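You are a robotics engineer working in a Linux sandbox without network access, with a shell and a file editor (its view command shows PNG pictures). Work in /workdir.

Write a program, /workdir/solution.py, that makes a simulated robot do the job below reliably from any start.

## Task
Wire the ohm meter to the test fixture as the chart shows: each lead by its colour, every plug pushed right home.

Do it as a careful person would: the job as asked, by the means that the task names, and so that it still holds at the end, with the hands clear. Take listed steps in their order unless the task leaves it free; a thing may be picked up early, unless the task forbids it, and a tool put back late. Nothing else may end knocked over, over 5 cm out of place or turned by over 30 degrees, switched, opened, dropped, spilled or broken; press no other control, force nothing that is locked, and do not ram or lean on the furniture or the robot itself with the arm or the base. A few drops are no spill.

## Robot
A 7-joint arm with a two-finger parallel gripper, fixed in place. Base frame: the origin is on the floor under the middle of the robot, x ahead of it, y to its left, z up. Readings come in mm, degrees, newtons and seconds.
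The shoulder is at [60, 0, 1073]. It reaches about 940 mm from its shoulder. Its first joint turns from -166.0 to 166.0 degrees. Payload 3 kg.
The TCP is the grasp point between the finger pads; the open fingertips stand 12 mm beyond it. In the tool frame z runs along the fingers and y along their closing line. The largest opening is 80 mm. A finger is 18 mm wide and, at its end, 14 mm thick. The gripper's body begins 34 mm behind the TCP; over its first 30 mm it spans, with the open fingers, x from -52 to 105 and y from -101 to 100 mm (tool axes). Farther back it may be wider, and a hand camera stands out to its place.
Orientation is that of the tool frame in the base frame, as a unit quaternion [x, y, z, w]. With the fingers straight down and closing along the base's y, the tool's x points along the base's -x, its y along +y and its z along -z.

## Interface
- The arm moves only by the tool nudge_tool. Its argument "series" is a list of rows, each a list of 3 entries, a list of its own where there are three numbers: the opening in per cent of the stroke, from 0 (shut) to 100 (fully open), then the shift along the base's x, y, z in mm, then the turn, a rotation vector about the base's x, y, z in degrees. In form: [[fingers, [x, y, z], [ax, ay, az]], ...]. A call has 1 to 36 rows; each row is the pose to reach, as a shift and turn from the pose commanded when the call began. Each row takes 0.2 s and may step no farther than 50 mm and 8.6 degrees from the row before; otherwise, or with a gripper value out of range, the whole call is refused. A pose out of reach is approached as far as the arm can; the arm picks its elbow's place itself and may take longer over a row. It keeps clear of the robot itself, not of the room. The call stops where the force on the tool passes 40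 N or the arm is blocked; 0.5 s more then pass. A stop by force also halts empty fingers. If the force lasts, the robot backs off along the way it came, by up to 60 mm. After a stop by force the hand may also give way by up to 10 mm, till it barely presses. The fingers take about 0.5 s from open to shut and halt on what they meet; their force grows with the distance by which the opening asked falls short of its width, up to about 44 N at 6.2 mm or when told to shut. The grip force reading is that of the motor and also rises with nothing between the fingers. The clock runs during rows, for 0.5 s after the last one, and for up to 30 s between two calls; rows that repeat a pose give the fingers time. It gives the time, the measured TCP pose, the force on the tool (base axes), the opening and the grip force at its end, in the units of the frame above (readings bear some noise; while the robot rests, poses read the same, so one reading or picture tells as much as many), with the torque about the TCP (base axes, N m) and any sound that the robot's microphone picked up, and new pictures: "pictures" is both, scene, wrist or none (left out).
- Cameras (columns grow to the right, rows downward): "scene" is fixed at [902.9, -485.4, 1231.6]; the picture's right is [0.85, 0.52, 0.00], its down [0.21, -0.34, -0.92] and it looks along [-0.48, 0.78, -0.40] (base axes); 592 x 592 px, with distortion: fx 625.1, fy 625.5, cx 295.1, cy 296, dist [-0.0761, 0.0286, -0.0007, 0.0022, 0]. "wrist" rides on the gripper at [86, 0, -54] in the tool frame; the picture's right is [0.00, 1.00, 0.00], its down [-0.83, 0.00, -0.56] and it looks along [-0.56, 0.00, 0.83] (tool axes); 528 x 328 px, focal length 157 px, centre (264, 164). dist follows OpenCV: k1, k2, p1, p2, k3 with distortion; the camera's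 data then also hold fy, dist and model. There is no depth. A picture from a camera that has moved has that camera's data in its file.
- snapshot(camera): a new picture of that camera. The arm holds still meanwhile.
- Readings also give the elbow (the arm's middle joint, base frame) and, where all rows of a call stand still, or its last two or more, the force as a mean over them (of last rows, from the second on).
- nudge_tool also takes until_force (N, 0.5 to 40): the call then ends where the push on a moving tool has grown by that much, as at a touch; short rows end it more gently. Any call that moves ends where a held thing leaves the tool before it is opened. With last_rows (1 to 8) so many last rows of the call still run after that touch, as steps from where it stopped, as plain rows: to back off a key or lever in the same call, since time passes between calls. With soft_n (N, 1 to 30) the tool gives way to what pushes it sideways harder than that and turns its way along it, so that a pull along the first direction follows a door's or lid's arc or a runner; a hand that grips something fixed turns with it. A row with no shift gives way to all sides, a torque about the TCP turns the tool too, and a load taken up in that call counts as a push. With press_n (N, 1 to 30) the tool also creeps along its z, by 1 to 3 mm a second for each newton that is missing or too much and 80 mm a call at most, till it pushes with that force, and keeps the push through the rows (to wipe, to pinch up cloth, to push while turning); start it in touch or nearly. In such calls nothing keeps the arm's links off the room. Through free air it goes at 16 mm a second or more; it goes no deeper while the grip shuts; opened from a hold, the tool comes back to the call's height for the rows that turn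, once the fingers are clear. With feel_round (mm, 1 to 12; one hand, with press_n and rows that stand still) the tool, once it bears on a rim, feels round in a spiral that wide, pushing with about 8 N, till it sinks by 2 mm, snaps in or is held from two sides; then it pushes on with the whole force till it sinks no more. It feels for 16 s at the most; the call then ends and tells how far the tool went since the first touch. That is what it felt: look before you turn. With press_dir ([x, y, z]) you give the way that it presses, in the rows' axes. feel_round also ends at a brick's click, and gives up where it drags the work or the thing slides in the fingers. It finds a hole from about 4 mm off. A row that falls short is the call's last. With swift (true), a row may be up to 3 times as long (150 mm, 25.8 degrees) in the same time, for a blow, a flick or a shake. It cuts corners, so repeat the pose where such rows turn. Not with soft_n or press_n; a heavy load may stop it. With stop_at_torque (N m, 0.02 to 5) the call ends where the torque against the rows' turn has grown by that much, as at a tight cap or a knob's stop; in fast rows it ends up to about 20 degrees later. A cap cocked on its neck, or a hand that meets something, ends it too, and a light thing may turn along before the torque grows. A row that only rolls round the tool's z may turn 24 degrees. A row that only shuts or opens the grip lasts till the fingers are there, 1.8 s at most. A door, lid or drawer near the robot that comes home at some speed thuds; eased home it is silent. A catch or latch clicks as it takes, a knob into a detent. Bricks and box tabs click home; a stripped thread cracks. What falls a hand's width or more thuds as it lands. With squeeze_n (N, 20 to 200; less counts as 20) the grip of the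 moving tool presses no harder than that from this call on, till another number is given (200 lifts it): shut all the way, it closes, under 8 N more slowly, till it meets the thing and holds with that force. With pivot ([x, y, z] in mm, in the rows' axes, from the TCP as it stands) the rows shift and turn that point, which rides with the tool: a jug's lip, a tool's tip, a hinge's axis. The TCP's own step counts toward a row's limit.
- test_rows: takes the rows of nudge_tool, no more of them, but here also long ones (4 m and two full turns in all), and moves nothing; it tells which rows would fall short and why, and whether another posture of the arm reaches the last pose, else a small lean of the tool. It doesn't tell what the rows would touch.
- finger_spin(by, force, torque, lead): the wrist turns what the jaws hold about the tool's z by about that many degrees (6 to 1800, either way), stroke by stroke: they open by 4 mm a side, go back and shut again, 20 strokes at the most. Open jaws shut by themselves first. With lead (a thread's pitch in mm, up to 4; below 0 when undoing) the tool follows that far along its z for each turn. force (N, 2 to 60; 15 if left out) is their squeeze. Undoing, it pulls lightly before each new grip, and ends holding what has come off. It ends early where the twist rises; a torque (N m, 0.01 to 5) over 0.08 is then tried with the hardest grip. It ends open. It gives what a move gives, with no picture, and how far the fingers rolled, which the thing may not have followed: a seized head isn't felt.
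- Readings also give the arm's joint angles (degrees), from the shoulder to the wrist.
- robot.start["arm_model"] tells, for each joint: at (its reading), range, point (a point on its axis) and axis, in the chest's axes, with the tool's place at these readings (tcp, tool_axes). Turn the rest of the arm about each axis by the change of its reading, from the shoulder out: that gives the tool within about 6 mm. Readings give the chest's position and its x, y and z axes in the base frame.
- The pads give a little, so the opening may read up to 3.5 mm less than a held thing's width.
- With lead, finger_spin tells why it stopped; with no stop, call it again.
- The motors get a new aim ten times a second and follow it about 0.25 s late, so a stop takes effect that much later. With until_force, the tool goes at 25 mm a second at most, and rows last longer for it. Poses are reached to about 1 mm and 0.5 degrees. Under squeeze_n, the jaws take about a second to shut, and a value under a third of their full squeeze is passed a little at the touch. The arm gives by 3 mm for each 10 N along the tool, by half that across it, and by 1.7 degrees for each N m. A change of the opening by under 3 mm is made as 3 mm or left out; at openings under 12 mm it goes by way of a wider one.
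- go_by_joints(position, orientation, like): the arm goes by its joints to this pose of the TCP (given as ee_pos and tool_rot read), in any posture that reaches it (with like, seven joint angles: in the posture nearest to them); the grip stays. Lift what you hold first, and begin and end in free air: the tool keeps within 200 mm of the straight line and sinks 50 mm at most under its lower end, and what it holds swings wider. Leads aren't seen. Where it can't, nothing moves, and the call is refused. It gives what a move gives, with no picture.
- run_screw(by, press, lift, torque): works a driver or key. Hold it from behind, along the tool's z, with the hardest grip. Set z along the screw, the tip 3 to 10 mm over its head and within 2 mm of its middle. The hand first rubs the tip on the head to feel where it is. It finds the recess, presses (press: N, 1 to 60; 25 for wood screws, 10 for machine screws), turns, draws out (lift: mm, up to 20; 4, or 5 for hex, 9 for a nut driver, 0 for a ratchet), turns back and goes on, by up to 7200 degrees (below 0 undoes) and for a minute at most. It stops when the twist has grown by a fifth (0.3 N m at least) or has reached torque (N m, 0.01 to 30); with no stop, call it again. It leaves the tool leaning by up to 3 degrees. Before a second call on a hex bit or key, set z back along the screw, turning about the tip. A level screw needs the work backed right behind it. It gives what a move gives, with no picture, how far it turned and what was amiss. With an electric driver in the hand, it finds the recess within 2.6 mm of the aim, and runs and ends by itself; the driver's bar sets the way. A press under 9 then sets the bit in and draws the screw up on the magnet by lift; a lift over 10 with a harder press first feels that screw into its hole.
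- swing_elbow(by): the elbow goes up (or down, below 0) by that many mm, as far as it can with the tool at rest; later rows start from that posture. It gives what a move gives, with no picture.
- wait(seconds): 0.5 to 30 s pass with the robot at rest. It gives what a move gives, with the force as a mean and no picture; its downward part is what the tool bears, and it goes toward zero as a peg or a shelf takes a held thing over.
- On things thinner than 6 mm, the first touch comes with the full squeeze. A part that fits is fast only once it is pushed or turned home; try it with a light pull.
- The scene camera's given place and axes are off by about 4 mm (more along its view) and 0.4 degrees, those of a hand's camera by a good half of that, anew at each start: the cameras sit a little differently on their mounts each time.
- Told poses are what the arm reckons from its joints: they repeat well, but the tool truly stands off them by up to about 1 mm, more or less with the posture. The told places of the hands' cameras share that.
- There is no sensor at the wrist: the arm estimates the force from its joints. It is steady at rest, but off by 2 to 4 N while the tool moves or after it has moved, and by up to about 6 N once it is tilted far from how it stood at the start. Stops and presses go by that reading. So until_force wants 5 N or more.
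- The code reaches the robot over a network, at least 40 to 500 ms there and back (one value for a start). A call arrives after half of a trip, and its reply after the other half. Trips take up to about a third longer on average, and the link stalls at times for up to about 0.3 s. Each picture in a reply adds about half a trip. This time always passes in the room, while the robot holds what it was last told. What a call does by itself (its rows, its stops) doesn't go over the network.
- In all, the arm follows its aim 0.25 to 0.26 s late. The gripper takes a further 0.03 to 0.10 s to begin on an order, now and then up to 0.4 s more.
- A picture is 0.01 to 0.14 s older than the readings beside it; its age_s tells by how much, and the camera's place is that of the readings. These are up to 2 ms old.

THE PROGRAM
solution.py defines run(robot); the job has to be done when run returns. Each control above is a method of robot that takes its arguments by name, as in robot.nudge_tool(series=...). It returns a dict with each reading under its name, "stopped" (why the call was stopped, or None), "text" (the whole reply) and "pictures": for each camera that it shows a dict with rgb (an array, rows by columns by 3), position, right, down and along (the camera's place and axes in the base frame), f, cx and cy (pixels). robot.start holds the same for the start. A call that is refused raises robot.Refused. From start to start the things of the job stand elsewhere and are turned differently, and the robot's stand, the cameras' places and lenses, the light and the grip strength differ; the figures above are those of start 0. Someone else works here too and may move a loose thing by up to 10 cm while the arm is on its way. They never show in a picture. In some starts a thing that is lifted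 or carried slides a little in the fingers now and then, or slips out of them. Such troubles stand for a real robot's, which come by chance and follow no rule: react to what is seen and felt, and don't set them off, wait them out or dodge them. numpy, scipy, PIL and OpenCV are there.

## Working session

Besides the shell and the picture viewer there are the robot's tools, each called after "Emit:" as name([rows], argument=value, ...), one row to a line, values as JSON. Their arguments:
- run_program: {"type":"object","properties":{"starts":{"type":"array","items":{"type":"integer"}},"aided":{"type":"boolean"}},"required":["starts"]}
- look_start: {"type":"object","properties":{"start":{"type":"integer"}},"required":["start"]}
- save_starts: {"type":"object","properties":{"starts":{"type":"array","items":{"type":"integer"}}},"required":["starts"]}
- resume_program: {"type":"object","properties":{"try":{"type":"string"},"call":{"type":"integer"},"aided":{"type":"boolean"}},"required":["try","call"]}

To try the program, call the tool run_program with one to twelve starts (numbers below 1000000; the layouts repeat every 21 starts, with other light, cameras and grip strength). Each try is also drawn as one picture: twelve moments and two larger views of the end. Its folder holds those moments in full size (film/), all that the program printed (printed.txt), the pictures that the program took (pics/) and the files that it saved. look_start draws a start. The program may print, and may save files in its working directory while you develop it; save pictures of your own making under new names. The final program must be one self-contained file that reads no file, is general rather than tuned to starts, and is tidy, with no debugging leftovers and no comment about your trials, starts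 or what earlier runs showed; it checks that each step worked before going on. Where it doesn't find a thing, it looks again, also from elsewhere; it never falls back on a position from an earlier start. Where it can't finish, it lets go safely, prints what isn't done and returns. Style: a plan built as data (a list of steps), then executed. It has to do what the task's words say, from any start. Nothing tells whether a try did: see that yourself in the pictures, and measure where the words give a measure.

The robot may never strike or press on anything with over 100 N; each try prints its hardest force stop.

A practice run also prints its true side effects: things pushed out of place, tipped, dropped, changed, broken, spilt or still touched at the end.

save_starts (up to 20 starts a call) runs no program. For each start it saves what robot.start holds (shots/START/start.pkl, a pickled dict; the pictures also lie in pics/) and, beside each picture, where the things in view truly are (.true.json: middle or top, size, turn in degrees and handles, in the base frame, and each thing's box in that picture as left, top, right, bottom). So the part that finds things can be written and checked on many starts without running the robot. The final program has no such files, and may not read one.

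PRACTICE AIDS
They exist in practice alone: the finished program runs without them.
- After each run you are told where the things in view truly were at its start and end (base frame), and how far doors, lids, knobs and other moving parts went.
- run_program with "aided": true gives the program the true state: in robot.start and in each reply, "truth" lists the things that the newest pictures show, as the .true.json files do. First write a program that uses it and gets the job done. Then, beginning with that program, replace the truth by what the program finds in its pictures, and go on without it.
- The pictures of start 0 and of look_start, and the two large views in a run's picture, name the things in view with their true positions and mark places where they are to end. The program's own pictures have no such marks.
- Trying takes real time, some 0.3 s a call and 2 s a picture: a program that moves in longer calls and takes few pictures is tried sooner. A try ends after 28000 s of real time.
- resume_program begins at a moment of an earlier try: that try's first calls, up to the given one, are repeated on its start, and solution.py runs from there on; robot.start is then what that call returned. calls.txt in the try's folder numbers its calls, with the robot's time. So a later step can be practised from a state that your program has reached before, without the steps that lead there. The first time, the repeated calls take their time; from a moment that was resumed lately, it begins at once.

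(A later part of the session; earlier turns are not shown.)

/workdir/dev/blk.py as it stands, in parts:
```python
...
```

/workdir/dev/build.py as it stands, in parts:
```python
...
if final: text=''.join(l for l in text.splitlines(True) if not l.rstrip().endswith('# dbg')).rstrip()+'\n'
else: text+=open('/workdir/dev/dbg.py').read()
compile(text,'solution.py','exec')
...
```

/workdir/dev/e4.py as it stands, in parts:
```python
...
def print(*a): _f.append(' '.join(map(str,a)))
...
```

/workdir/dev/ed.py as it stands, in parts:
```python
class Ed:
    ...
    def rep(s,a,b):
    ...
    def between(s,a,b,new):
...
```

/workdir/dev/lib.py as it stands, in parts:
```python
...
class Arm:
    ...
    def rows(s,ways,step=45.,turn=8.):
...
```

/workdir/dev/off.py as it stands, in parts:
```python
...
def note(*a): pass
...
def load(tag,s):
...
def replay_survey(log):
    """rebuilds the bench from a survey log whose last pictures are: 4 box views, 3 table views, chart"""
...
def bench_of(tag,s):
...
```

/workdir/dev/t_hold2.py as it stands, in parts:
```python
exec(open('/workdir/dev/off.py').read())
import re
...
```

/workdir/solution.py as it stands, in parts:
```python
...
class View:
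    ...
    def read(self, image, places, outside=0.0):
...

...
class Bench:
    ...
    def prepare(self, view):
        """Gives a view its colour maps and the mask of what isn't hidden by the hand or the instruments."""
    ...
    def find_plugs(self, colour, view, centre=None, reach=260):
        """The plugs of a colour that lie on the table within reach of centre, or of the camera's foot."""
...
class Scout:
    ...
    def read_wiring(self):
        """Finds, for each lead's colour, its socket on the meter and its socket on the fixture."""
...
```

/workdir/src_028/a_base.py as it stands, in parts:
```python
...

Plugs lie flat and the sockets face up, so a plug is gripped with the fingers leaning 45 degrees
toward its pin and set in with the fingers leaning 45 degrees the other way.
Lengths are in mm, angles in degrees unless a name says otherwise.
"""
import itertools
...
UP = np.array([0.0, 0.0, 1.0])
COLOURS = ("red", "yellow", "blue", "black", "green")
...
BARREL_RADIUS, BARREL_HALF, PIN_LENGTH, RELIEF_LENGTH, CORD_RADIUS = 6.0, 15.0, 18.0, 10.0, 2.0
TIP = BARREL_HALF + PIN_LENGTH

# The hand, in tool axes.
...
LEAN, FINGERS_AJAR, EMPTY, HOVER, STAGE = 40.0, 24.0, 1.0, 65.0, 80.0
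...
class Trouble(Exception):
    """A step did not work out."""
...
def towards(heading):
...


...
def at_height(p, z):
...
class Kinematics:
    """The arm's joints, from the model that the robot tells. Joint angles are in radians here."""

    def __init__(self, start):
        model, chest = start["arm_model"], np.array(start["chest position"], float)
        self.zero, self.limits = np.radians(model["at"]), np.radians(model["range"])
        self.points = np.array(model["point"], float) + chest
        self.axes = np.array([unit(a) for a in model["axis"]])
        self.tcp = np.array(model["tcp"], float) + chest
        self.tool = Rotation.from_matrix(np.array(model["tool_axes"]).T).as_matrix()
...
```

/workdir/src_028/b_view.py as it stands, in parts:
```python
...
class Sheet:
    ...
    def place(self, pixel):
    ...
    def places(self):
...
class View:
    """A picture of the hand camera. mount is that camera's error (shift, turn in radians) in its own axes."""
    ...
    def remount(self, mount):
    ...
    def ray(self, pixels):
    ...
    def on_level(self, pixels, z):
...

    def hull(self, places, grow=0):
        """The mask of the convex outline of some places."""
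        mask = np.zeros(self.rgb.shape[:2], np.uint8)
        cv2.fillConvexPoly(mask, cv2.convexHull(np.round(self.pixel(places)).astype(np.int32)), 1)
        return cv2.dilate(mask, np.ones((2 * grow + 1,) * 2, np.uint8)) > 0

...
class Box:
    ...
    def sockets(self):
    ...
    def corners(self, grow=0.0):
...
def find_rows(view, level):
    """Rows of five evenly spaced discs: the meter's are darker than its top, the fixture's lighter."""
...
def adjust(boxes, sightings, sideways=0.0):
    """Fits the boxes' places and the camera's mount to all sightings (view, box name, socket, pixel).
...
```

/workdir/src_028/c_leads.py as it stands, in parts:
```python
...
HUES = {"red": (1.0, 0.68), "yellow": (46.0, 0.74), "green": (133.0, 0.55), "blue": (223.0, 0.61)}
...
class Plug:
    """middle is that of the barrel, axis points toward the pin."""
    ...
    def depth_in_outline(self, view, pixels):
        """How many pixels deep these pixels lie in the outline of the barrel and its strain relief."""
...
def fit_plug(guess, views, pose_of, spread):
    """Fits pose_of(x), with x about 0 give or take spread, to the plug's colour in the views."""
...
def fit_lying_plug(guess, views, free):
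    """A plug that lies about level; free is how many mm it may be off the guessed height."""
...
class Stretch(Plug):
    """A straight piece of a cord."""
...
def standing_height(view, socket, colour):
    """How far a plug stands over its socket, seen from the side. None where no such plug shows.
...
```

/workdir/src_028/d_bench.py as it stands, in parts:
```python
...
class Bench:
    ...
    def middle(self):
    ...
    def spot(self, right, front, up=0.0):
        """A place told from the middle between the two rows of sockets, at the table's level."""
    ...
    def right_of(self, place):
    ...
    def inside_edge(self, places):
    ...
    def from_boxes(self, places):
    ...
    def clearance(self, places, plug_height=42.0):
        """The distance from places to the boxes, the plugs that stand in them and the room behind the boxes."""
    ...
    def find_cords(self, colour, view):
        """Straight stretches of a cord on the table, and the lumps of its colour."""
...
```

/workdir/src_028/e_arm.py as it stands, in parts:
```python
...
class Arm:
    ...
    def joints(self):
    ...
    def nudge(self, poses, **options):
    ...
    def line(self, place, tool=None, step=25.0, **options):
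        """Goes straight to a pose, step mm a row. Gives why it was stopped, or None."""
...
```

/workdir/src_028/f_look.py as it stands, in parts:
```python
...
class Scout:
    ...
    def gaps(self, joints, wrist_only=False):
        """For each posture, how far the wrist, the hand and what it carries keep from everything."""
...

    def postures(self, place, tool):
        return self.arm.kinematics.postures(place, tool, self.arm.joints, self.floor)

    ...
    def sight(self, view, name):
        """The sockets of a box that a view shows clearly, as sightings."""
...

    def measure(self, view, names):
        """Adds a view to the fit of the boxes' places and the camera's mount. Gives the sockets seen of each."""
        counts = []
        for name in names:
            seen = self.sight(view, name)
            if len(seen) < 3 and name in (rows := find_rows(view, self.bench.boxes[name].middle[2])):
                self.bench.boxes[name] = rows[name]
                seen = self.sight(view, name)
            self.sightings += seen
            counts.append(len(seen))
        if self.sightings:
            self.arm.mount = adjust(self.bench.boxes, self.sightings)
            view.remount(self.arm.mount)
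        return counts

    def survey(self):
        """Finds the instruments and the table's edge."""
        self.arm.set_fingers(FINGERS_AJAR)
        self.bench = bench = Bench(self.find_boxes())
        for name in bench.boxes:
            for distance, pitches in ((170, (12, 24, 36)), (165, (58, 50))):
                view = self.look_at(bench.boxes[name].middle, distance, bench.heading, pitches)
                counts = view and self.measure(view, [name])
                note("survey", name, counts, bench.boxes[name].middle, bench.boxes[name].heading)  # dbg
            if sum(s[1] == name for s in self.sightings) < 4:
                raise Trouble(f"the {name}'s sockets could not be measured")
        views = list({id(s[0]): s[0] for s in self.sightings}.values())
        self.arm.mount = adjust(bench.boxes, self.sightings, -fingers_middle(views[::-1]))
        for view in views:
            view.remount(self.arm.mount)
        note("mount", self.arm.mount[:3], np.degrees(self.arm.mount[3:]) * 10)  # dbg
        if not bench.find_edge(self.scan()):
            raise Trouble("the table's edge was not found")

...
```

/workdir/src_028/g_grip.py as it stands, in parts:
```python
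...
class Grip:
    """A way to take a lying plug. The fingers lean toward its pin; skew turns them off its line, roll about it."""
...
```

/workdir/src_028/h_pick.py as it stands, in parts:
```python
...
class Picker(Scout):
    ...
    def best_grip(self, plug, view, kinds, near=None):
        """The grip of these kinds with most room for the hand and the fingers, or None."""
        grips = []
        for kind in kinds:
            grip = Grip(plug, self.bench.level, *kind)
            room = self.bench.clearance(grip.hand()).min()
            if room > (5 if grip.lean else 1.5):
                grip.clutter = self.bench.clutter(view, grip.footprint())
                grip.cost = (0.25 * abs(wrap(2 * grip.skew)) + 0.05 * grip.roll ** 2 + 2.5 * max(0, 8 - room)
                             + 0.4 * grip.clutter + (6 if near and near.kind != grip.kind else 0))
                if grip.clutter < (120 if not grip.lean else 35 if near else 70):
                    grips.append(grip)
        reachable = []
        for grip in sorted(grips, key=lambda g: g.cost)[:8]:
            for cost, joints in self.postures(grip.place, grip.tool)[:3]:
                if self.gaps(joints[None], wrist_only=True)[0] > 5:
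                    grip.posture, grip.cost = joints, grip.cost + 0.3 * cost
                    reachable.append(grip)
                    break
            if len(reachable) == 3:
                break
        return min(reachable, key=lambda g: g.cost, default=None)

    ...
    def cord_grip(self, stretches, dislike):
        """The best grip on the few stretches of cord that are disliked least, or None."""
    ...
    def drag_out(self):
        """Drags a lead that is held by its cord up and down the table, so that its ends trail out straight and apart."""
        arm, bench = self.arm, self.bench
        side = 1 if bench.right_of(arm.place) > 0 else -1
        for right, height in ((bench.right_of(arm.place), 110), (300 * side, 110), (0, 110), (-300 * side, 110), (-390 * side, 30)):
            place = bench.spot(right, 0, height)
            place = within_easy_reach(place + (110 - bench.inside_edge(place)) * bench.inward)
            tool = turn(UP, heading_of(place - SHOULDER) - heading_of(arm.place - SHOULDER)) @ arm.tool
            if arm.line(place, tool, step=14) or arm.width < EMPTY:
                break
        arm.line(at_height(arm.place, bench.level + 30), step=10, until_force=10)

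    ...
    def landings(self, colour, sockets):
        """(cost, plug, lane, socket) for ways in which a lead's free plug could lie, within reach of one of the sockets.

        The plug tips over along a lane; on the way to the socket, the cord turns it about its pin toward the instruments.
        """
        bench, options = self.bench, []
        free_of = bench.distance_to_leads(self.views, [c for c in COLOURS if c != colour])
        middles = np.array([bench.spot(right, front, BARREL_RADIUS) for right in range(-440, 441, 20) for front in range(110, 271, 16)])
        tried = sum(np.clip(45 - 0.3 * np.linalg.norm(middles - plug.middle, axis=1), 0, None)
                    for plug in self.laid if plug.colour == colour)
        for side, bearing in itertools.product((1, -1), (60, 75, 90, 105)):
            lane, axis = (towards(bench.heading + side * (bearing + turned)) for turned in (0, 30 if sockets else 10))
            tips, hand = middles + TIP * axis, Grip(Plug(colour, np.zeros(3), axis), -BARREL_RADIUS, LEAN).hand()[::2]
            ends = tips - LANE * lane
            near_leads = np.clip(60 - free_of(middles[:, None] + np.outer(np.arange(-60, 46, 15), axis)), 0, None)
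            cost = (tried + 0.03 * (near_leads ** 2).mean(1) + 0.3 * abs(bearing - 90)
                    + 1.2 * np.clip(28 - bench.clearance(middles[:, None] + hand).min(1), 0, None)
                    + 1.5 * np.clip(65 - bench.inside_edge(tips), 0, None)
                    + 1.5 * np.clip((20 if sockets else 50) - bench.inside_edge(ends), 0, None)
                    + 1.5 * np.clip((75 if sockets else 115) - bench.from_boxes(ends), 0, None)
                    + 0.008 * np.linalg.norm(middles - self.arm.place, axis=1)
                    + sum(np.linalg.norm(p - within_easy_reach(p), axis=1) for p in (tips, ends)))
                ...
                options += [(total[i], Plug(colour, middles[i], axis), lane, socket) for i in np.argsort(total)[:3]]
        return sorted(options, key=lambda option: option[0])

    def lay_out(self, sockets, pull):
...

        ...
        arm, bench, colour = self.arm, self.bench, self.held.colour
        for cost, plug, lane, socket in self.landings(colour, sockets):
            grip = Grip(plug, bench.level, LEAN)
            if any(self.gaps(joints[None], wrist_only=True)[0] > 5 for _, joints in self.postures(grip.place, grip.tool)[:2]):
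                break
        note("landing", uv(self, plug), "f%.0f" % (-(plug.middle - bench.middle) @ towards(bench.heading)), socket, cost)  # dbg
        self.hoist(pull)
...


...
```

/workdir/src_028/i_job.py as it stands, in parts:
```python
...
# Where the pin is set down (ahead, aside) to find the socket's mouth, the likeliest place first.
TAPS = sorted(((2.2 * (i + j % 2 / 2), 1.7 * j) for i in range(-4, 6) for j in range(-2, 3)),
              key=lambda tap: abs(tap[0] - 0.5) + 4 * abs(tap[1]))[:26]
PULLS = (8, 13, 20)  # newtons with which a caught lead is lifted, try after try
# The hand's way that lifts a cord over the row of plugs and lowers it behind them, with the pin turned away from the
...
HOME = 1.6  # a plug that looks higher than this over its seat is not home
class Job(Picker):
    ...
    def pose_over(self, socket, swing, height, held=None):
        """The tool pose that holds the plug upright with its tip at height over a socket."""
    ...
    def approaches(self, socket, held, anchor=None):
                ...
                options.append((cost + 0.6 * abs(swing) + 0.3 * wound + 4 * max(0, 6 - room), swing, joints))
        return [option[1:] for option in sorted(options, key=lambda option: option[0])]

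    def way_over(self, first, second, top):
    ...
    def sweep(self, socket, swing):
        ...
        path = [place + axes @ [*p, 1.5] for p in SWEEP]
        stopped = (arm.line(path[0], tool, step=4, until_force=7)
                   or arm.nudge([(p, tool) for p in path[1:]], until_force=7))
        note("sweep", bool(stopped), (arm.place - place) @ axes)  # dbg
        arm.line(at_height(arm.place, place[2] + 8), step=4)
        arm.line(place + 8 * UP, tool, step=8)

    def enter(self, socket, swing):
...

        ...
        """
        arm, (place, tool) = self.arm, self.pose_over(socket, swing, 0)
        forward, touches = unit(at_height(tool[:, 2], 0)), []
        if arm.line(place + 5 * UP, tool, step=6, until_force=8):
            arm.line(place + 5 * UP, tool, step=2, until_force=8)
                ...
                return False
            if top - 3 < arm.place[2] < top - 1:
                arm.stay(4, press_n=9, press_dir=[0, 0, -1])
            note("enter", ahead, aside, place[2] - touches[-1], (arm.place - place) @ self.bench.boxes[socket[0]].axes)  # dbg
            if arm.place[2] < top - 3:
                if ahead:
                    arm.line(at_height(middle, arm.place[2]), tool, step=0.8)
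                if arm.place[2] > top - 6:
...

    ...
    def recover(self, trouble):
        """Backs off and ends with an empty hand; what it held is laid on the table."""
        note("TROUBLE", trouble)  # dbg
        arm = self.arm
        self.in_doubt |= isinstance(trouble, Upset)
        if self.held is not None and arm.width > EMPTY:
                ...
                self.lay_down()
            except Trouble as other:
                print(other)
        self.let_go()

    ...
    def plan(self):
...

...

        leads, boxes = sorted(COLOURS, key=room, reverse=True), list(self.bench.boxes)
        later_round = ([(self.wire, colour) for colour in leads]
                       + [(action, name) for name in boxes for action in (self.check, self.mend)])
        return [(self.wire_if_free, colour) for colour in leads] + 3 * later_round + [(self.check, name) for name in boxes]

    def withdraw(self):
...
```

```bash
cd /workdir && cat src/c_leads.py; python3 dev/blk.py 028 53 424 2600 | sed 's/enter [^|]*| //g'; python3 dev/blk.py 028 59 189 900
```

```text
# ---------------------------------------------------------------- leads in pictures

HUES = {"red": (1.0, 0.68), "yellow": (46.0, 0.74), "green": (133.0, 0.55), "blue": (223.0, 0.61)}
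MISFITS = {"black": 0.16}


def tints_of(view, grey):
    """For each lead's colour, how much of each pixel it covers. grey is the table's colour in this picture."""
    image = view.rgb / np.asarray(grey, np.float32)
    hue, bright = cv2.cvtColor(image, cv2.COLOR_RGB2HSV)[..., 0], image.max(-1)
    saturation = (bright - image.min(-1)) / np.maximum(bright, 0.3)
    tints = {colour: np.clip((saturation / full - 0.15) / 0.7, 0, 1) * np.clip((26 - abs(wrap(hue - own))) / 8, 0, 1)
             for colour, (own, full) in HUES.items()}
    around = np.minimum(cv2.morphologyEx(cv2.GaussianBlur(bright, (0, 0), 1), cv2.MORPH_CLOSE, np.ones((29, 29))), 1.2)
    dark = np.clip((0.82 - bright / np.maximum(around, 0.55)) / 0.36, 0, 1)
    tints["black"] = dark * np.clip((0.3 - saturation) / 0.12, 0, 1)
    return {colour: tint.astype(np.float32) for colour, tint in tints.items()}


class Plug:
    """middle is that of the barrel, axis points toward the pin."""

    radius = BARREL_RADIUS

    def __init__(self, colour, middle, axis, misfit=1.0):
        self.colour, self.middle, self.axis, self.misfit = colour, np.array(middle, float), unit(axis), misfit

    @property
    def heading(self):
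        return heading_of(self.axis)

    @property
    def tip(self):
        return self.middle + TIP * self.axis

    def moved(self, rotation, shift):
        return Plug(self.colour, rotation @ self.middle + shift, rotation @ self.axis, self.misfit)

    def depth_in_outline(self, view, pixels):
        """How many pixels deep these pixels lie in the outline of the barrel and its strain relief."""
        side = unit(np.cross(self.axis, self.middle - view.place))
        angles = np.radians(np.arange(0, 360, 15.0))
        ring = np.outer(np.cos(angles), side) + np.outer(np.sin(angles), np.cross(self.axis, side))
        ends = view.pixel(self.middle + np.outer([-BARREL_HALF, BARREL_HALF], self.axis))
        normals = towards(heading_of(ends[1] - ends[0]) + np.degrees(angles))[:, :2]
        along, depths = pixels @ normals.T, []
        for part in (((BARREL_HALF, BARREL_RADIUS), (-BARREL_HALF, BARREL_RADIUS)),
                     ((-BARREL_HALF + 1, 3.8), (-BARREL_HALF - RELIEF_LENGTH - 4, CORD_RADIUS))):
            rims = np.vstack([self.middle + s * self.axis + radius * ring for s, radius in part])
            depths.append(((view.pixel(rims) @ normals.T).max(0) - along).min(1))
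        return np.maximum(*depths)


def fit_plug(guess, views, pose_of, spread):
    """Fits pose_of(x), with x about 0 give or take spread, to the plug's colour in the views."""
    x = np.zeros(len(spread) + 1)
    for _ in range(2):
        plug, data = pose_of(x[:-1]), []
        for view in views:
            ends = plug.middle + np.outer([-BARREL_HALF - RELIEF_LENGTH + 6, BARREL_HALF], plug.axis)
            near = view.hull((ends[:, None] + 7.5 * corners((-1, 1), (-1, 1), (-1, 1))).reshape(-1, 3), 1)
            rows, columns = np.nonzero(near & view.usable)
            pixels = np.column_stack([columns, rows]).astype(float)
            others = sum(view.tints[c][rows, columns] for c in HUES if c != guess.colour)
            keep = (others < 0.25) & (plug.depth_in_outline(view, pixels) > -4) if len(rows) else rows > 0
            if keep.sum() > 60:
                data.append((view, pixels[keep], view.tints[guess.colour][rows, columns][keep]))
        if not data:
            return Plug(guess.colour, guess.middle, guess.axis)

        def misses(x):
            trial = pose_of(x[:-1])
            cover = [np.clip(0.5 + (trial.depth_in_outline(v, p) + x[-1]) / 2.0, 0, 1) - t for v, p, t in data]
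            return np.concatenate(cover + [0.3 * x[:-1] / spread, 0.3 * x[-1:] / 0.3])

        result = optimize.least_squares(misses, x, loss="soft_l1", f_scale=0.3, diff_step=None, max_nfev=15,
                                        jac=lambda x: slopes(misses, x))
        x = result.x
    plug = pose_of(x[:-1])
    plug.misfit = float(np.abs(result.fun[:-len(x)]).mean())
    return plug


def slopes(function, x, step=0.05):
    base = function(x)
    return np.column_stack([(function(x + d) - base) / step for d in step * np.eye(len(x))])


def fit_lying_plug(guess, views, free):
    """A plug that lies about level; free is how many mm it may be off the guessed height."""
    def pose_of(x):
        axis = towards(guess.heading + x[3]) + UP * np.tan(np.radians(x[4]))
        return Plug(guess.colour, guess.middle + x[:3], axis)
    return fit_plug(guess, views, pose_of, np.array([8.0, 8.0, free, 20.0, 2.0 * free]))


class Stretch(Plug):
    """A straight piece of a cord."""

    radius = CORD_RADIUS


def barrel_end(view, plug):
    """How far ahead of where plug has it the front end of a held barrel shows, or None."""
    along = np.arange(-12, 17, 0.2)
    beside_pin = np.outer([-4.0, -3.2, 3.2, 4.0], np.cross(unit(plug.middle - view.place), plug.axis))
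    places = plug.middle + (BARREL_HALF + along)[:, None, None] * plug.axis + beside_pin
    profile = ndimage.gaussian_filter1d(view.read(np.log(view.rgb + 0.1), places), 3.5, axis=0, order=1)
    slope = np.linalg.norm(profile, axis=-1).mean(1) / 0.2
    peaks = slope * (slope == ndimage.maximum_filter1d(slope, 15)) * (along > -7.5)
    edges = along[peaks > max(0.15, 0.45 * peaks.max())]
    if len(edges) == 0:
        return None
    behind = (along > edges[0] - 4.5) & (along < edges[0] - 1.5)
    return float(edges[0]) if view.read(view.tints[plug.colour], places[behind]).mean() > 0.5 else None


def standing_height(view, socket, colour):
    """How far a plug stands over its socket, seen from the side. None where no such plug shows.

    The barrel's foot tells unless a cord lies there, else its shoulder; with both hidden the answer is 0.
    """
    side, levels, own = unit(np.cross(socket - view.place, UP)), np.arange(-6, 53, 0.2), view.tints[colour]
    middle = (levels > 8) & (levels < 27)

    def face(*across):
        bulge = np.sqrt(np.clip(BARREL_RADIUS ** 2 - np.square(across), 0, None))
        return socket + levels[:, None, None] * UP + np.outer(across, side) + np.outer(bulge, np.cross(side, UP))

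    shift = max(np.outer(np.arange(-3, 3.1, 0.25), side),
                key=lambda s: view.read(own, face(-4.8, 4.8, -7.2, 7.2)[middle] + s).mean(0) @ [1, 1, -1, -1])
    places = face(-4.8, 4.8, 0, -3, 3) + shift
    painted = view.read(own, places[middle]).mean(1) > 0.4
    if painted.mean() < 0.3:
        return None
    image = view.read(np.log(view.rgb + 0.1), places)
    unlike = np.linalg.norm(image - np.median(image[middle][painted], 0), axis=-1)
    slope = ndimage.gaussian_filter1d(unlike, 4, axis=0, order=1) / 0.2
    foot = levels[np.argmin(slope[:, 2:].mean(1) * (levels < 19))]
    others = np.maximum.reduce([view.tints[c] for c in COLOURS if c != colour])
    in_front = view.read(others, places[(levels > foot - 3) & (levels < foot)]).mean()
    beside = view.read(own, face(-9, 9)[(levels > foot + 1) & (levels < foot + 3.5)] + shift).mean(0).max()
    if max(in_front, beside) < 0.2:
        return float(foot)
    below, above = (np.roll(ndimage.uniform_filter1d(unlike, 10, axis=0), step, 0) for step in (13, -13))
    notched = np.clip(1.3 - np.maximum(below, above[:, 2:3]) / (0.35 * above + 0.15), 0, 1)
    shoulder = np.sqrt(np.maximum(slope, 0) * notched)[:, :2].mean(1) * (levels > 27)
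    return float(levels[shoulder.argmax()] - 2 * BARREL_HALF + 0.5) if shoulder.max() > 0.47 else 0.0


def barrel_shapes(colour, cover, sheet):
    """Guesses at plugs in a level map of a colour: thick stretches with a cord at one end only, the best first."""
    def patch(along, across):
        return corners(along, across, (0,))

    parts = [(patch((-10, -5, 0, 5, 10), (-3.5,)), 1), (patch((-10, -5, 0, 5, 10), (3.5,)), 1),
             (patch((-9, 0, 9), (-11, 11)), -0.5), (patch((22, 26, 30), (-4, 4)), -0.6),
             (patch((-21, -25, -30), (0,)), 0.3), (patch((-27, -31), (-7, 7)), -0.2)]
    headings = np.arange(0, 360, 6.0)
    frames = np.stack([towards(headings), towards(headings + 90), np.tile(UP, (len(headings), 1))], 1)
    thick = cv2.GaussianBlur(cover, (0, 0), 4 * sheet.scale)
    rows, columns = np.nonzero((thick == ndimage.maximum_filter(thick, int(15 * sheet.scale))) & (thick > 0.5))
    found = []
    for i in np.argsort(-thick[rows, columns])[:14]:
        middles = sheet.place([columns[i], rows[i]]) + corners(np.arange(-12, 13, 2), np.arange(-12, 13, 2), (0,))
        means = [read_at(cover, sheet.pixel(middles[:, None, None] + (points @ frames)[None])).mean(-1) * weight
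                 for points, weight in parts]
        score = np.minimum(means[0], means[1]) + sum(means[2:])
        m, h = np.unravel_index(score.argmax(), score.shape)
        found.append((score[m, h], Plug(colour, middles[m], towards(headings[h]))))
    guesses = []
    for score, plug in sorted(found, key=lambda f: -f[0]):
        if score > 0.6 and all(np.linalg.norm(plug.middle - other.middle) > 11 for other in guesses):
            guesses.append(plug)
    return guesses


== red 424 #60 #61 #62 | found [(u-243 d149 e86 h-70,0.0),(u-501 d310 e76 h90,0.0)] [((40,0,0),4),((40,0,0),5)] #63 | close u-244 d150 e85 h-71 0.0 moved 1.1 | take (40,0,0) cl 0.0 high 0.3 | width 10.6 #64 | slide -0.4 T(ax1 tilt0) | landing u60 d160 e94 h-120 f190 (meter,0) 2.5 | carry (meter,0) -6 wound 0.0 #65 | slide -1.6 T(ax-0 tilt1) |  in 12.4 | push -1.2 29.0 no snap #66 | slide -6.2 T(ax-5 tilt1) | sweep True [ 0.8,19.9,1.8] | regrip 10.6 | push 3.5 1.7 SNAP
== blue 189 #30 #31 #32 | found [(u408 d175 e238 h-145,0.0)] [((40,14,0),31)] | no route | TROUBLE there is no way to the blue lead
```

```bash
cd /workdir && python3 - <<'E'
import sys; sys.path.insert(0,'/workdir/dev')
from ed import Ed
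with Ed('a_base.py') as e:
    e.rep("""Plugs lie flat and the sockets face up, so a plug is gripped with the fingers leaning 45 degrees
toward its pin and set in with the fingers leaning 45 degrees the other way.
Lengths are in mm, angles in degrees unless a name says otherwise.
""","""Plugs lie flat and the sockets face up, so a plug is taken with the fingers leaning one way and set in with
them leaning the other way. Each lead is lifted by one end till it hangs free, its other end is laid on open
table, and the two ends are plugged in one after the other. At last all plugs are checked from the front.
Lengths are in mm and angles in degrees; joint angles are in radians.
""")
    e.rep('''from the model that the robot tells. Joint angles are in radians here."""''','''from the model that the robot tells."""''')
with Ed('i_job.py') as e:
    e.rep("""TAPS = sorted(((2.2 * (i + j % 2 / 2), 1.7 * j) for i in range(-4, 6) for j in range(-2, 3)),
              key=lambda tap: abs(tap[0] - 0.5) + 4 * abs(tap[1]))[:26]
""","""TAPS = sorted(((1 + 2.2 * (i + j % 2 / 2), 0.4 + 1.7 * j) for i in range(-5, 6) for j in range(-2, 3)),
              key=lambda tap: abs(tap[0] - 1.8) + 2.4 * abs(tap[1] - 0.6))[:28]
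""")
    e.rep("""            if top - 3 < arm.place[2] < top - 1:
""","""            if top - 3 < arm.place[2] and (arm.place[2] < top - 1 or len(touches) < 3):  # perhaps on the mouth's rim
""")
    e.rep("""                if ahead:
""","""                if abs(ahead) > 1.5:
""")
with Ed('f_look.py') as e:
    e.between("    def measure(self, view, names):","    def survey(self):",'''    def measure(self, view, name):
        """Adds a view of a box to the fit of the boxes' places and the camera's mount."""
        seen = self.sight(view, name)
        if len(seen) < 3 and name in (rows := find_rows(view, self.bench.boxes[name].middle[2])):
            self.bench.boxes[name] = rows[name]
            seen = self.sight(view, name)
        self.sightings += seen
        if self.sightings:
            self.arm.mount = adjust(self.bench.boxes, self.sightings)
            view.remount(self.arm.mount)

''')
E
sed -n '/def measure(self/,/def read_wiring/p' src/f_look.py; cat dev/ed.py dev/build.py; python3 -c "
T=sorted(((1 + 2.2 * (i + j % 2 / 2), 0.4 + 1.7 * j) for i in range(-5, 6) for j in range(-2, 3)), key=lambda tap: abs(tap[0] - 1.8) + 2.4 * abs(tap[1] - 0.6))[:28]
print(' '.join('%.1f,%.1f'%t for t in T))"; python3 -m pyflakes --version
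```

```text
    def measure(self, view, name):
        """Adds a view of a box to the fit of the boxes' places and the camera's mount."""
        seen = self.sight(view, name)
        if len(seen) < 3 and name in (rows := find_rows(view, self.bench.boxes[name].middle[2])):
            self.bench.boxes[name] = rows[name]
            seen = self.sight(view, name)
        self.sightings += seen
        if self.sightings:
            self.arm.mount = adjust(self.bench.boxes, self.sightings)
            view.remount(self.arm.mount)

    def survey(self):
        """Finds the instruments and the table's edge."""
        self.arm.set_fingers(FINGERS_AJAR)
        self.bench = bench = Bench(self.find_boxes())
        for name in bench.boxes:
            for distance, pitches in ((170, (12, 24, 36)), (165, (58, 50))):
                view = self.look_at(bench.boxes[name].middle, distance, bench.heading, pitches)
                counts = view and self.measure(view, [name])
                note("survey", name, counts, bench.boxes[name].middle, bench.boxes[name].heading)  # dbg
            if sum(s[1] == name for s in self.sightings) < 4:
                raise Trouble(f"the {name}'s sockets could not be measured")
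        views = list({id(s[0]): s[0] for s in self.sightings}.values())
        self.arm.mount = adjust(bench.boxes, self.sightings, -fingers_middle(views[::-1]))
        for view in views:
            view.remount(self.arm.mount)
        note("mount", self.arm.mount[:3], np.degrees(self.arm.mount[3:]) * 10)  # dbg
        if not bench.find_edge(self.scan()):
            raise Trouble("the table's edge was not found")

    def read_wiring(self):
class Ed:
    def __init__(s,p): s.p='/workdir/src/'+p; s.t=open(s.p).read()
    def rep(s,a,b):
        assert s.t.count(a)==1,(s.t.count(a),a[:70]); s.t=s.t.replace(a,b)
    def between(s,a,b,new):
        i=s.t.index(a); j=s.t.index(b,i+1) if b else len(s.t); s.t=s.t[:i]+new+s.t[j:]
    def __enter__(s): return s
    def __exit__(s,e,*a):
        if e is None: open(s.p,'w').write(s.t)
"""build.py [final] [extra files]: concatenates src into solution.py"""
import sys,glob,re
final='final' in sys.argv[1:]
extra=[a for a in sys.argv[1:] if a!='final']
text=''.join(open(f).read() for f in sorted(glob.glob('/workdir/src/*.py'))+extra)
if final: text=''.join(l for l in text.splitlines(True) if not l.rstrip().endswith('# dbg')).rstrip()+'\n'
else: text+=open('/workdir/dev/dbg.py').read()
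compile(text,'solution.py','exec')
open('/workdir/solution.py','w').write(text)
print(len(text.splitlines()),'lines')
1.0,0.4 3.2,0.4 -1.2,0.4 2.1,2.1 5.4,0.4 2.1,-1.3 -0.1,2.1 -3.4,0.4 4.3,2.1 7.6,0.4 -0.1,-1.3 4.3,-1.3 -2.3,2.1 -5.6,0.4 6.5,2.1 1.0,3.8 9.8,0.4 -2.3,-1.3 3.2,3.8 6.5,-1.3 1.0,-3.0 -4.5,2.1 3.2,-3.0 -7.8,0.4 8.7,2.1 -1.2,3.8 12.0,0.4 -4.5,-1.3
python3.13: No module named pyflakes
```

```bash
cd /workdir && grep -n "plug_height\|fit_plug\|fit_lying_plug\|\.pull(\|EMPTY\|STAGE\|\.sight(\|cover(" src/*.py | cut -c1-150; grep -n "survey\|mount" dev/off.py | cut -c1-200; python3 - <<'E'
import sys; sys.path.insert(0,'/workdir/dev')
from ed import Ed
with Ed('f_look.py') as e:
    e.rep("""                counts = view and self.measure(view, [name])
                note("survey", name, counts, bench.boxes[name].middle, bench.boxes[name].heading)  # dbg
""","""                if view:
                    self.measure(view, name)
                note("survey", name, [len(self.sightings)], bench.boxes[name].middle, bench.boxes[name].heading)  # dbg
""")
E
cat > dev/lint.py <<'E'
"""unused names and long lines in solution.py"""
import ast,re,collections
src=open('/workdir/solution.py').read(); tree=ast.parse(src)
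loads=collections.Counter()
for n in ast.walk(tree):
    if isinstance(n,ast.Name) and isinstance(n.ctx,ast.Load): loads[n.id]+=1
    if isinstance(n,ast.Attribute) and isinstance(n.ctx,ast.Load): loads[n.attr]+=1
for n in ast.walk(tree):
    if isinstance(n,(ast.FunctionDef,ast.ClassDef)) and not loads[n.name] and n.name not in('run','__init__'): print('unused def',n.name)
    if isinstance(n,ast.Attribute) and isinstance(n.ctx,ast.Store) and not loads[n.attr]: print('unused attr',n.attr,n.lineno)
    if isinstance(n,ast.FunctionDef):
        L={m.id for m in ast.walk(n) if isinstance(m,ast.Name) and isinstance(m.ctx,ast.Load)}
        S={m.id for m in ast.walk(n) if isinstance(m,ast.Name) and isinstance(m.ctx,ast.Store)}|{a.arg for a in n.args.args}
        if S-L-{'_','self'}: print('unused local',n.name,S-L-{'_','self'})
for n in tree.body:
    if isinstance(n,ast.Assign):
        for m in ast.walk(n.targets[0]):
            if isinstance(m,ast.Name) and not loads[m.id]: print('unused const',m.id)
import builtins
defined={n.name for n in ast.walk(tree) if isinstance(n,(ast.FunctionDef,ast.ClassDef))}|{n.id for n in ast.walk(tree) if isinstance(n,ast.Name) and isinstance(n.ctx,ast.Store)}|{n.arg for n in ast.walk(tree) if isinstance(n,ast.arg)}|{(a.asname or a.name) for n in ast.walk(tree) if isinstance(n,(ast.Import,ast.ImportFrom)) for a in n.names}|{n.name for n in ast.walk(tree) if isinstance(n,ast.ExceptHandler)}|set(dir(builtins))
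print('undefined',{n.id for n in ast.walk(tree) if isinstance(n,ast.Name)}-defined)
print('long',[(i+1,len(l)) for i,l in enumerate(src.splitlines()) if len(l)>120])
E
python3 dev/build.py final; python3 dev/lint.py
```

```text
src/a_base.py:34:LEAN, FINGERS_AJAR, EMPTY, HOVER, STAGE = 40.0, 24.0, 1.0, 65.0, 80.0
src/c_leads.py:54:def fit_plug(guess, views, pose_of, spread):
src/c_leads.py:89:def fit_lying_plug(guess, views, free):
src/c_leads.py:94:    return fit_plug(guess, views, pose_of, np.array([8.0, 8.0, free, 20.0, 2.0 * free]))
src/d_bench.py:58:    def clearance(self, places, plug_height=42.0):
src/d_bench.py:64:                                 np.maximum(offset[..., 2] - plug_height, 0)) - BARREL_RADIUS)
src/d_bench.py:111:    def cover(self, view, colour, places):
src/d_bench.py:123:        cover = [np.maximum.reduce([self.cover(view, colour, places) for colour in colours]) for view in views]
src/d_bench.py:135:        cover = self.cover(view, colour, places) * on_table * (np.linalg.norm(places - centre, axis=-1) < 1.4 * reach)
src/d_bench.py:137:            plug = fit_lying_plug(guess, [view], 0.3)
src/d_bench.py:148:        cover = (self.cover(view, colour, places) * (self.inside_edge(places) > 0)).astype(np.float32)
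src/f_look.py:62:        seen = self.sight(view, name)
src/f_look.py:65:            seen = self.sight(view, name)
src/h_pick.py:194:            if arm.line(place, tool, step=14) or arm.width < EMPTY:
src/h_pick.py:210:        caught = "force" in (arm.pull(at_height(foot, bench.level + 270), arm.tool, pull) or "")
src/h_pick.py:214:            caught = arm.pull(*self.hanging(foot, HANG), pull)
src/i_job.py:73:            stopped = arm.pull(place, tool, 7)
src/i_job.py:85:            if self.go(*self.pose_over(socket, swing, STAGE), near=joints):
src/i_job.py:241:    def recover(self, trouble):
src/i_job.py:246:        if self.held is not None and arm.width > EMPTY:
src/i_job.py:316:                    self.recover(trouble)
src/i_job.py:360:            self.recover("the work was broken off")
src/i_job.py:380:                job.recover(trouble)
17:def replay_survey(log):
18:    """rebuilds the bench from a survey log whose last pictures are: 4 box views, 3 table views, chart"""
24:        for k in range(2): sc.measure(View(L.pop(0),sc.arm.mount),[name])
25:    views=[sc.bench.prepare(View(L.pop(0),sc.arm.mount)) for _ in range(3)]
36:    b.mount,b.wiring=s['mount'],s['wiring']; b.colour={k:c for c,v in s['wiring'].items() for k in v}
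1764 lines
unused def on_level
unused local lay_out {'cost'}
unused local sweep {'stopped'}
unused local pull_out {'tool'}
undefined set()
long [(373, 124), (714, 126), (716, 126), (749, 126), (813, 130), (1077, 121), (1132, 121), (1267, 139), (1273, 123), (1297, 121), (1300, 132), (1331, 121), (1333, 122), (1337, 136), (1356, 134), (1369, 126), (1394, 121), (1660, 122), (1731, 123), (1743, 123)]
```

```bash
cd /workdir && grep -n "on_level" src/*.py dev/*.py | cut -c1-80 | head -5; awk 'length>120 && !/# dbg$/ {print FILENAME":"FNR": "$0}' src/*.py
```

```text
src/b_view.py:61:    def on_level(self, pixels, z):
src/b_view.py:198:     image = cv2.GaussianBlur(np.log(view.read(view.rgb.min(-1), sheet.places()) + 0.06), (0, 0), 1) * (1 if lighter else -1)
src/d_bench.py:122:         away = [np.linalg.norm(places - view.place, axis=-1) + 1e4 * (view.read(view.table, places) < 0.99) for view in views]
src/d_bench.py:124:         taken = (np.choose(np.argmin(away, 0), cover) > 0.4) & (self.inside_edge(places) > 8) & (self.from_boxes(places) > 25)
src/d_bench.py:157:         return [Stretch(colour, spot, towards(headings[a.argmax()])) for spot, a in zip(spots, along) if a.max() > 0.4], lumps
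src/d_chart.py:47:     readings = sorted(itertools.permutations(range(len(labels))), key=lambda order: -np.choose(order, np.transpose(scores)).sum())
src/g_grip.py:14:         self.place = at_height(pinch, level + height) - self.across * (height - BARREL_RADIUS) * np.tan(np.radians(roll))
src/h_pick.py:15:         return sum(grip.lean == lean and np.linalg.norm(plug.middle - grip.plug.middle) < within for grip in self.failed)
src/h_pick.py:156:             return 0.5 * abs(np.linalg.norm(lumps - stretch.middle, axis=1).min() - 90) + 3 * max(0, 70 - bench.from_boxes(stretch.middle))
src/h_pick.py:162:         close = [(s, view) for s in bench.find_cords(colour, view)[0] if np.linalg.norm(s.middle - first.plug.middle) < 40]
src/h_pick.py:187:         """Drags a lead that is held by its cord up and down the table, so that its ends trail out straight and apart."""
src/h_pick.py:190:         for right, height in ((bench.right_of(arm.place), 110), (300 * side, 110), (0, 110), (-300 * side, 110), (-390 * side, 30)):
src/h_pick.py:222:         """(cost, plug, lane, socket) for ways in which a lead's free plug could lie, within reach of one of the sockets.
src/h_pick.py:224:         The plug tips over along a lane; on the way to the socket, the cord turns it about its pin toward the instruments.
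src/h_pick.py:228:         middles = np.array([bench.spot(right, front, BARREL_RADIUS) for right in range(-440, 441, 20) for front in range(110, 271, 16)])
src/h_pick.py:247:                     total = cost + 2 * np.clip(np.linalg.norm(way, axis=1) - 340, 0, None) + 0.15 * np.clip(260 + way @ lane, 0, None)
src/h_pick.py:260:             if any(self.gaps(joints[None], wrist_only=True)[0] > 5 for _, joints in self.postures(grip.place, grip.tool)[:2]):
src/i_job.py:4: SWEEP = [(0, -4), (0, 12), (0, 25), (8, 18), (10, 0), (8, -18), (0, -28), (-8, -18), (-10, 0), (-8, 18), (0, 25), (0, 0)]
src/i_job.py:280:             seen = {socket: standing_height(view, self.bench.socket(socket), colour) for socket, colour in wanted.items()}
src/i_job.py:355:         return [(self.wire_if_free, colour) for colour in leads] + 3 * later_round + [(self.check, name) for name in boxes]
src/i_job.py:367:         return [f"the {colour} plug is not home in the {socket[0]}" for colour in COLOURS for socket in self.wiring[colour]
```

```bash
cd /workdir && python3 - <<'E'
import sys; sys.path.insert(0,'/workdir/dev')
from ed import Ed
with Ed('b_view.py') as e:
    e.between("    def on_level(self","    def hull(self","")
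    e.rep("""    image = cv2.GaussianBlur(np.log(view.read(view.rgb.min(-1), sheet.places()) + 0.06), (0, 0), 1) * (1 if lighter else -1)
""","""    light = np.log(view.read(view.rgb.min(-1), sheet.places()) + 0.06)
    image = cv2.GaussianBlur(light if lighter else -light, (0, 0), 1)
""")
with Ed('c_leads.py') as e:
    e.between("def fit_plug(","class Stretch(",'''def fit_plug(guess, view):
    """Fits the outline of a lying plug to its colour in a view."""
    spread = np.array([8.0, 8.0, 0.3, 20.0, 0.6, 0.3])  # of its place, heading and slope, and the outline's blur
    own, others = view.tints[guess.colour], sum(view.tints[c] for c in HUES if c != guess.colour)

    def plug_at(x):
        return Plug(guess.colour, guess.middle + x[:3], towards(guess.heading + x[3]) + UP * np.tan(np.radians(x[4])))

    def misses(x):
        cover = np.clip(0.5 + (plug_at(x).depth_in_outline(view, pixels) + x[5]) / 2.0, 0, 1)
        return np.concatenate([cover - own[pixels[:, 1], pixels[:, 0]], 0.3 * x / spread])

    x = np.zeros(len(spread))
    for _ in range(2):
        plug = plug_at(x)
        ends = plug.middle + np.outer([-BARREL_HALF - RELIEF_LENGTH + 6, BARREL_HALF], plug.axis)
        near = view.hull((ends[:, None] + 7.5 * corners((-1, 1), (-1, 1), (-1, 1))).reshape(-1, 3), 1)
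        pixels = np.argwhere(near & view.usable & (others < 0.25))[:, ::-1]
        pixels = pixels[plug.depth_in_outline(view, pixels) > -4]
        if len(pixels) <= 60:
            return guess
        result = optimize.least_squares(misses, x, lambda x: slopes(misses, x), loss="soft_l1", f_scale=0.3,
                                        max_nfev=15)
        x = result.x
    plug = plug_at(x)
    plug.misfit = float(np.abs(result.fun[:-len(x)]).mean())
    return plug


def slopes(function, x, step=0.05):
    base = function(x)
    return np.column_stack([(function(x + d) - base) / step for d in step * np.eye(len(x))])


''')
with Ed('d_bench.py') as e:
    e.rep("fit_lying_plug(guess, [view], 0.3)","fit_plug(guess, view)")
    e.rep("def clearance(self, places, plug_height=42.0):","def clearance(self, places):")
    e.rep("offset[..., 2] - plug_height","offset[..., 2] - PLUG_HEIGHT")
    e.rep("""        away = [np.linalg.norm(places - view.place, axis=-1) + 1e4 * (view.read(view.table, places) < 0.99) for view in views]
""","""        away = [np.linalg.norm(places - view.place, axis=-1) + 1e4 * (view.read(view.table, places) < 0.99)
                for view in views]
""")
    e.rep("""        taken = (np.choose(np.argmin(away, 0), cover) > 0.4) & (self.inside_edge(places) > 8) & (self.from_boxes(places) > 25)
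""","""        taken = np.choose(np.argmin(away, 0), cover) > 0.4
        taken &= (self.inside_edge(places) > 8) & (self.from_boxes(places) > 25)
""")
    e.rep("""        return [Stretch(colour, spot, towards(headings[a.argmax()])) for spot, a in zip(spots, along) if a.max() > 0.4], lumps
""","""        straight = [(spot, headings[a.argmax()]) for spot, a in zip(spots, along) if a.max() > 0.4]
        return [Stretch(colour, spot, towards(heading)) for spot, heading in straight], lumps
""")
with Ed('a_base.py') as e:
    e.rep("TIP = BARREL_HALF + PIN_LENGTH\n","TIP, PLUG_HEIGHT = BARREL_HALF + PIN_LENGTH, 42.0\n")
with Ed('d_chart.py') as e:
    e.rep("""    readings = sorted(itertools.permutations(range(len(labels))), key=lambda order: -np.choose(order, np.transpose(scores)).sum())
    best, second = (np.choose(order, np.transpose(scores)) for order in readings[:2])
""","""    scores = np.transpose(scores)
    readings = sorted(itertools.permutations(range(len(labels))), key=lambda order: -np.choose(order, scores).sum())
    best, second = (np.choose(order, scores) for order in readings[:2])
""")
with Ed('g_grip.py') as e:
    e.rep("""        self.place = at_height(pinch, level + height) - self.across * (height - BARREL_RADIUS) * np.tan(np.radians(roll))
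""","""        aside = (height - BARREL_RADIUS) * np.tan(np.radians(roll))
        self.place = at_height(pinch, level + height) - aside * self.across
""")
with Ed('h_pick.py') as e:
    e.rep("""        return sum(grip.lean == lean and np.linalg.norm(plug.middle - grip.plug.middle) < within for grip in self.failed)
""","""        return sum(np.linalg.norm(plug.middle - grip.plug.middle) < within for grip in self.failed if grip.lean == lean)
""")
    e.rep("""            return 0.5 * abs(np.linalg.norm(lumps - stretch.middle, axis=1).min() - 90) + 3 * max(0, 70 - bench.from_boxes(stretch.middle))
""","""            from_plugs = np.linalg.norm(lumps - stretch.middle, axis=1).min()
            return 0.5 * abs(from_plugs - 90) + 3 * max(0, 70 - bench.from_boxes(stretch.middle))
""")
    e.rep("""        close = [(s, view) for s in bench.find_cords(colour, view)[0] if np.linalg.norm(s.middle - first.plug.middle) < 40]
        grip = self.cord_grip(close, lambda stretch: np.linalg.norm(stretch.middle - first.plug.middle))
""","""
        def offset(stretch):
            return np.linalg.norm(stretch.middle - first.plug.middle)

        grip = self.cord_grip([(s, view) for s in bench.find_cords(colour, view)[0] if offset(s) < 40], offset)
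""")
    e.rep('''"""Drags a lead that is held by its cord up and down the table, so that its ends trail out straight and apart."""''',
          '''"""Drags a lead that is held by its cord up and down the table, so that its ends trail out apart."""''')
    e.rep("""        side = 1 if bench.right_of(arm.place) > 0 else -1
        for right, height in ((bench.right_of(arm.place), 110), (300 * side, 110), (0, 110), (-300 * side, 110), (-390 * side, 30)):
""","""        here = bench.right_of(arm.place)
        side = 1 if here > 0 else -1
        for right, height in ((here, 110), (300 * side, 110), (0, 110), (-300 * side, 110), (-390 * side, 30)):
""")
    e.rep('''        """(cost, plug, lane, socket) for ways in which a lead's free plug could lie, within reach of one of the sockets.

        The plug tips over along a lane; on the way to the socket, the cord turns it about its pin toward the instruments.
''','''        """(plug, lane, socket) for ways in which a lead's free plug could lie near one of the sockets, the best first.

        The plug tips over along the lane. On the hand's way to the socket, the cord turns it about its pin.
''')
    e.rep("""        middles = np.array([bench.spot(right, front, BARREL_RADIUS) for right in range(-440, 441, 20) for front in range(110, 271, 16)])
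""","""        middles = np.array([bench.spot(right, front, BARREL_RADIUS)
                            for right in range(-440, 441, 20) for front in range(110, 271, 16)])
""")
    e.rep("""                    total = cost + 2 * np.clip(np.linalg.norm(way, axis=1) - 340, 0, None) + 0.15 * np.clip(260 + way @ lane, 0, None)
""","""                    total = (cost + 2 * np.clip(np.linalg.norm(way, axis=1) - 340, 0, None)
                             + 0.15 * np.clip(260 + way @ lane, 0, None))
""")
    e.rep("        return sorted(options, key=lambda option: option[0])\n","        return [option[1:] for option in sorted(options, key=lambda option: option[0])]\n")
    e.rep("""        for cost, plug, lane, socket in self.landings(colour, sockets):
            grip = Grip(plug, bench.level, LEAN)
            if any(self.gaps(joints[None], wrist_only=True)[0] > 5 for _, joints in self.postures(grip.place, grip.tool)[:2]):
                break
""","""        for plug, lane, socket in self.landings(colour, sockets):
            grip = Grip(plug, bench.level, LEAN)
            if any(self.wrist_is_clear(joints) for _, joints in self.postures(grip.place, grip.tool)[:2]):
                break
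""")
    e.rep(", socket, cost)  # dbg",", socket, 0.0)  # dbg")
    e.rep("                if self.gaps(joints[None], wrist_only=True)[0] > 5:\n","                if self.wrist_is_clear(joints):\n")
with Ed('f_look.py') as e:
    e.rep("""    def postures(self, place, tool):
""","""    def wrist_is_clear(self, joints):
        return self.gaps(joints[None], wrist_only=True)[0] > 5

    def postures(self, place, tool):
""")
with Ed('i_job.py') as e:
    e.rep("""SWEEP = [(0, -4), (0, 12), (0, 25), (8, 18), (10, 0), (8, -18), (0, -28), (-8, -18), (-10, 0), (-8, 18), (0, 25), (0, 0)]
""","""SWEEP = [(0, -4), (0, 12), (0, 25), (8, 18), (10, 0), (8, -18), (0, -28), (-8, -18), (-10, 0), (-8, 18), (0, 25),
         (0, 0)]
""")
    e.rep("""        stopped = (arm.line(path[0], tool, step=4, until_force=7)
                   or arm.nudge([(p, tool) for p in path[1:]], until_force=7))
        note("sweep", bool(stopped), (arm.place - place) @ axes)  # dbg
""","""        if not arm.line(path[0], tool, step=4, until_force=7):
            arm.nudge([(p, tool) for p in path[1:]], until_force=7)
        note("sweep", (arm.place - place) @ axes)  # dbg
""")
    e.rep("""        arm, (place, tool) = self.arm, self.pose_over(socket, swing, 0)
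        arm.line(at_height(arm.place, place[2] + 5), step=3)
""","""        arm, place = self.arm, self.pose_over(socket, swing, 0)[0]
        arm.line(at_height(arm.place, place[2] + 5), step=3)
""")
    e.rep("""            seen = {socket: standing_height(view, self.bench.socket(socket), colour) for socket, colour in wanted.items()}
""","""            seen = {socket: standing_height(view, self.bench.socket(socket), wanted[socket]) for socket in wanted}
""")
    e.rep("""        later_round = ([(self.wire, colour) for colour in leads]
                       + [(action, name) for name in boxes for action in (self.check, self.mend)])
        return [(self.wire_if_free, colour) for colour in leads] + 3 * later_round + [(self.check, name) for name in boxes]
""","""        first_round = [(self.wire_if_free, colour) for colour in leads]
        later_round = ([(self.wire, colour) for colour in leads]
                       + [(action, name) for name in boxes for action in (self.check, self.mend)])
        return first_round + 3 * later_round + [(self.check, name) for name in boxes]
""")
    e.rep("""        return [f"the {colour} plug is not home in the {socket[0]}" for colour in COLOURS for socket in self.wiring[colour]
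                if self.checked.get(socket[0], {}).get(socket, np.inf) > HOME]
""","""        return [f"the {colour} plug is not home in the {socket[0]}" for colour, sockets in self.wiring.items()
                for socket in sockets if self.checked.get(socket[0], {}).get(socket, np.inf) > HOME]
""")
    e.rep("""        note("TROUBLE", trouble)  # dbg
""","""        note("TROUBLE", trouble)  # dbg
        print("Setback:", trouble)
""")
    e.rep("""            except Trouble as other:
                print(other)
""","""            except Trouble as other:
                print("Setback:", other)
""")
    e.rep("""self.recover("the work was broken off")""","""self.recover(Trouble("the work was broken off"))""")
E
sed -i 's/sc.arm.mount),\[name\])/sc.arm.mount),name)/' dev/off.py
python3 dev/build.py final; python3 dev/lint.py; sed -n 1,45p dev/off.py
```

```text
1770 lines
unused def ray
undefined set()
long []
import sys,glob,pickle,time
src=''.join(open(f).read() for f in sorted(glob.glob('/workdir/src/*.py')))
def note(*a): pass
def keep(*a): pass
exec(src)
np.set_printoptions(precision=1,suppress=True,linewidth=200)
def rundir(tag,s): return sorted(glob.glob(f'/workdir/runs/{tag}*_start{s}'))[-1]
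def load(tag,s):
    d=rundir(tag,s); log=pickle.load(open(d+'/log.pkl','rb'))
    for cam in ('wrist','scene'):
        rs=[r for r in log[1:] if cam in r['pictures'] and 'rgb' not in r['pictures'][cam]]
        fs=sorted(glob.glob(f'{d}/pics/*_{cam}.png'),key=lambda f:int(f.split('/')[-1].split('_')[0]))
        for r,f in zip(rs,fs[len(fs)-len(rs):]): r['pictures'][cam]['rgb']=cv2.imread(f)[...,::-1].copy()
    return log
class Fake:
    def __init__(s,start): s.start=start
def replay_survey(log):
    """rebuilds the bench from a survey log whose last pictures are: 4 box views, 3 table views, chart"""
    sc=Scout(Fake(log[0])); L=log[1:]; boxes={}
    while len(boxes)<2:
        boxes={**find_rows(View(L.pop(0),np.zeros(6)),795),**boxes}
    sc.bench=Bench(boxes)
    for name in boxes:
        for k in range(2): sc.measure(View(L.pop(0),sc.arm.mount),name)
    views=[sc.bench.prepare(View(L.pop(0),sc.arm.mount)) for _ in range(3)]
    sc.bench.find_edge(views)
    return sc,views,L
def topdown(bench,views,scale=0.8,z=4):
    sheet=Sheet(bench.spot(0,110,z),bench.heading-90,600,200,scale); P=sheet.places()
    d=np.array([np.linalg.norm(P-v.place,axis=-1)+1e4*~v.shows(P) for v in views]); im=np.array([v.read(v.rgb,P) for v in views])
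    im=np.take_along_axis(im,d.argmin(0)[None,...,None],0)[0]
    return sheet,np.ascontiguousarray((np.clip(im,0,1)*255).astype(np.uint8))
def bench_of(tag,s):
    st=pickle.load(open(rundir(tag,s)+'/states.pkl','rb')); s=st[max(st)]
    b=Bench({n:Box(*x) for n,x in s['boxes'].items()}); b.grey,b.edge,b.inward=s['grey'],s['edge'],s['inward']
    b.mount,b.wiring=s['mount'],s['wiring']; b.colour={k:c for c,v in s['wiring'].items() for k in v}
    return b
def events(tag,s,pattern):
    """(picture number, match) for each log line that matches"""
    import re
    n=0
    for line in open(rundir(tag,s)+'/dbg.txt'):
        m=re.match(pattern,line.strip())
        if m: yield n,m
        p=re.findall(r'#(\d+)',line)
```

```bash
cd /workdir && python3 - <<'E'
import sys; sys.path.insert(0,'/workdir/dev')
from ed import Ed
with Ed('b_view.py') as e:
    e.between("    def ray(self","    def hull(self","")
E
cat > dev/t_same.py <<'E'
exec(open('/workdir/dev/off.py').read())
old={'note':note}; exec(''.join(open(f).read() for f in sorted(glob.glob('/workdir/src_028/*.py'))),old)
worst=0;n=0
for s in (43,53,59):
    log=load('028',s); b=bench_of('028',s)
    ob=old['Bench']({k:old['Box'](x.middle,x.heading) for k,x in b.boxes.items()}); ob.grey,ob.edge,ob.inward=b.grey,b.edge,b.inward
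    for i in list(range(6,9))+list(range(10,40,4)):
        v=b.prepare(View(log[i],b.mount)); ov=ob.prepare(old['View'](log[i],b.mount))
        for c in COLOURS:
            A,B=b.find_plugs(c,v),ob.find_plugs(c,ov)
            if len(A)!=len(B): print('differ',s,i,c,len(A),len(B)); continue
            for p,q in zip(A,B): n+=1; worst=max(worst,np.linalg.norm(p.middle-q.middle),abs(p.misfit-q.misfit)*100)
    sc,views,L=replay_survey(log)
    sc.look_at=lambda *a: View(L.pop(0),sc.arm.mount)
    sc.read_wiring(); print({c:(w[0][1],w[1][1]) for c,w in sc.wiring.items()})
print(n,worst)
E
timeout 550 python3 dev/t_same.py; python3 dev/build.py final; python3 dev/lint.py; grep -n "note\|dbg\|SPY" solution.py
```

```text
{'red': (0, 1), 'yellow': (1, 0), 'blue': (2, 3), 'black': (3, 4), 'green': (4, 2)}
{'red': (0, 1), 'yellow': (1, 0), 'blue': (2, 3), 'black': (3, 4), 'green': (4, 2)}
{'red': (0, 1), 'yellow': (1, 0), 'blue': (2, 3), 'black': (3, 4), 'green': (4, 2)}
115 0
1766 lines
undefined set()
long []
```

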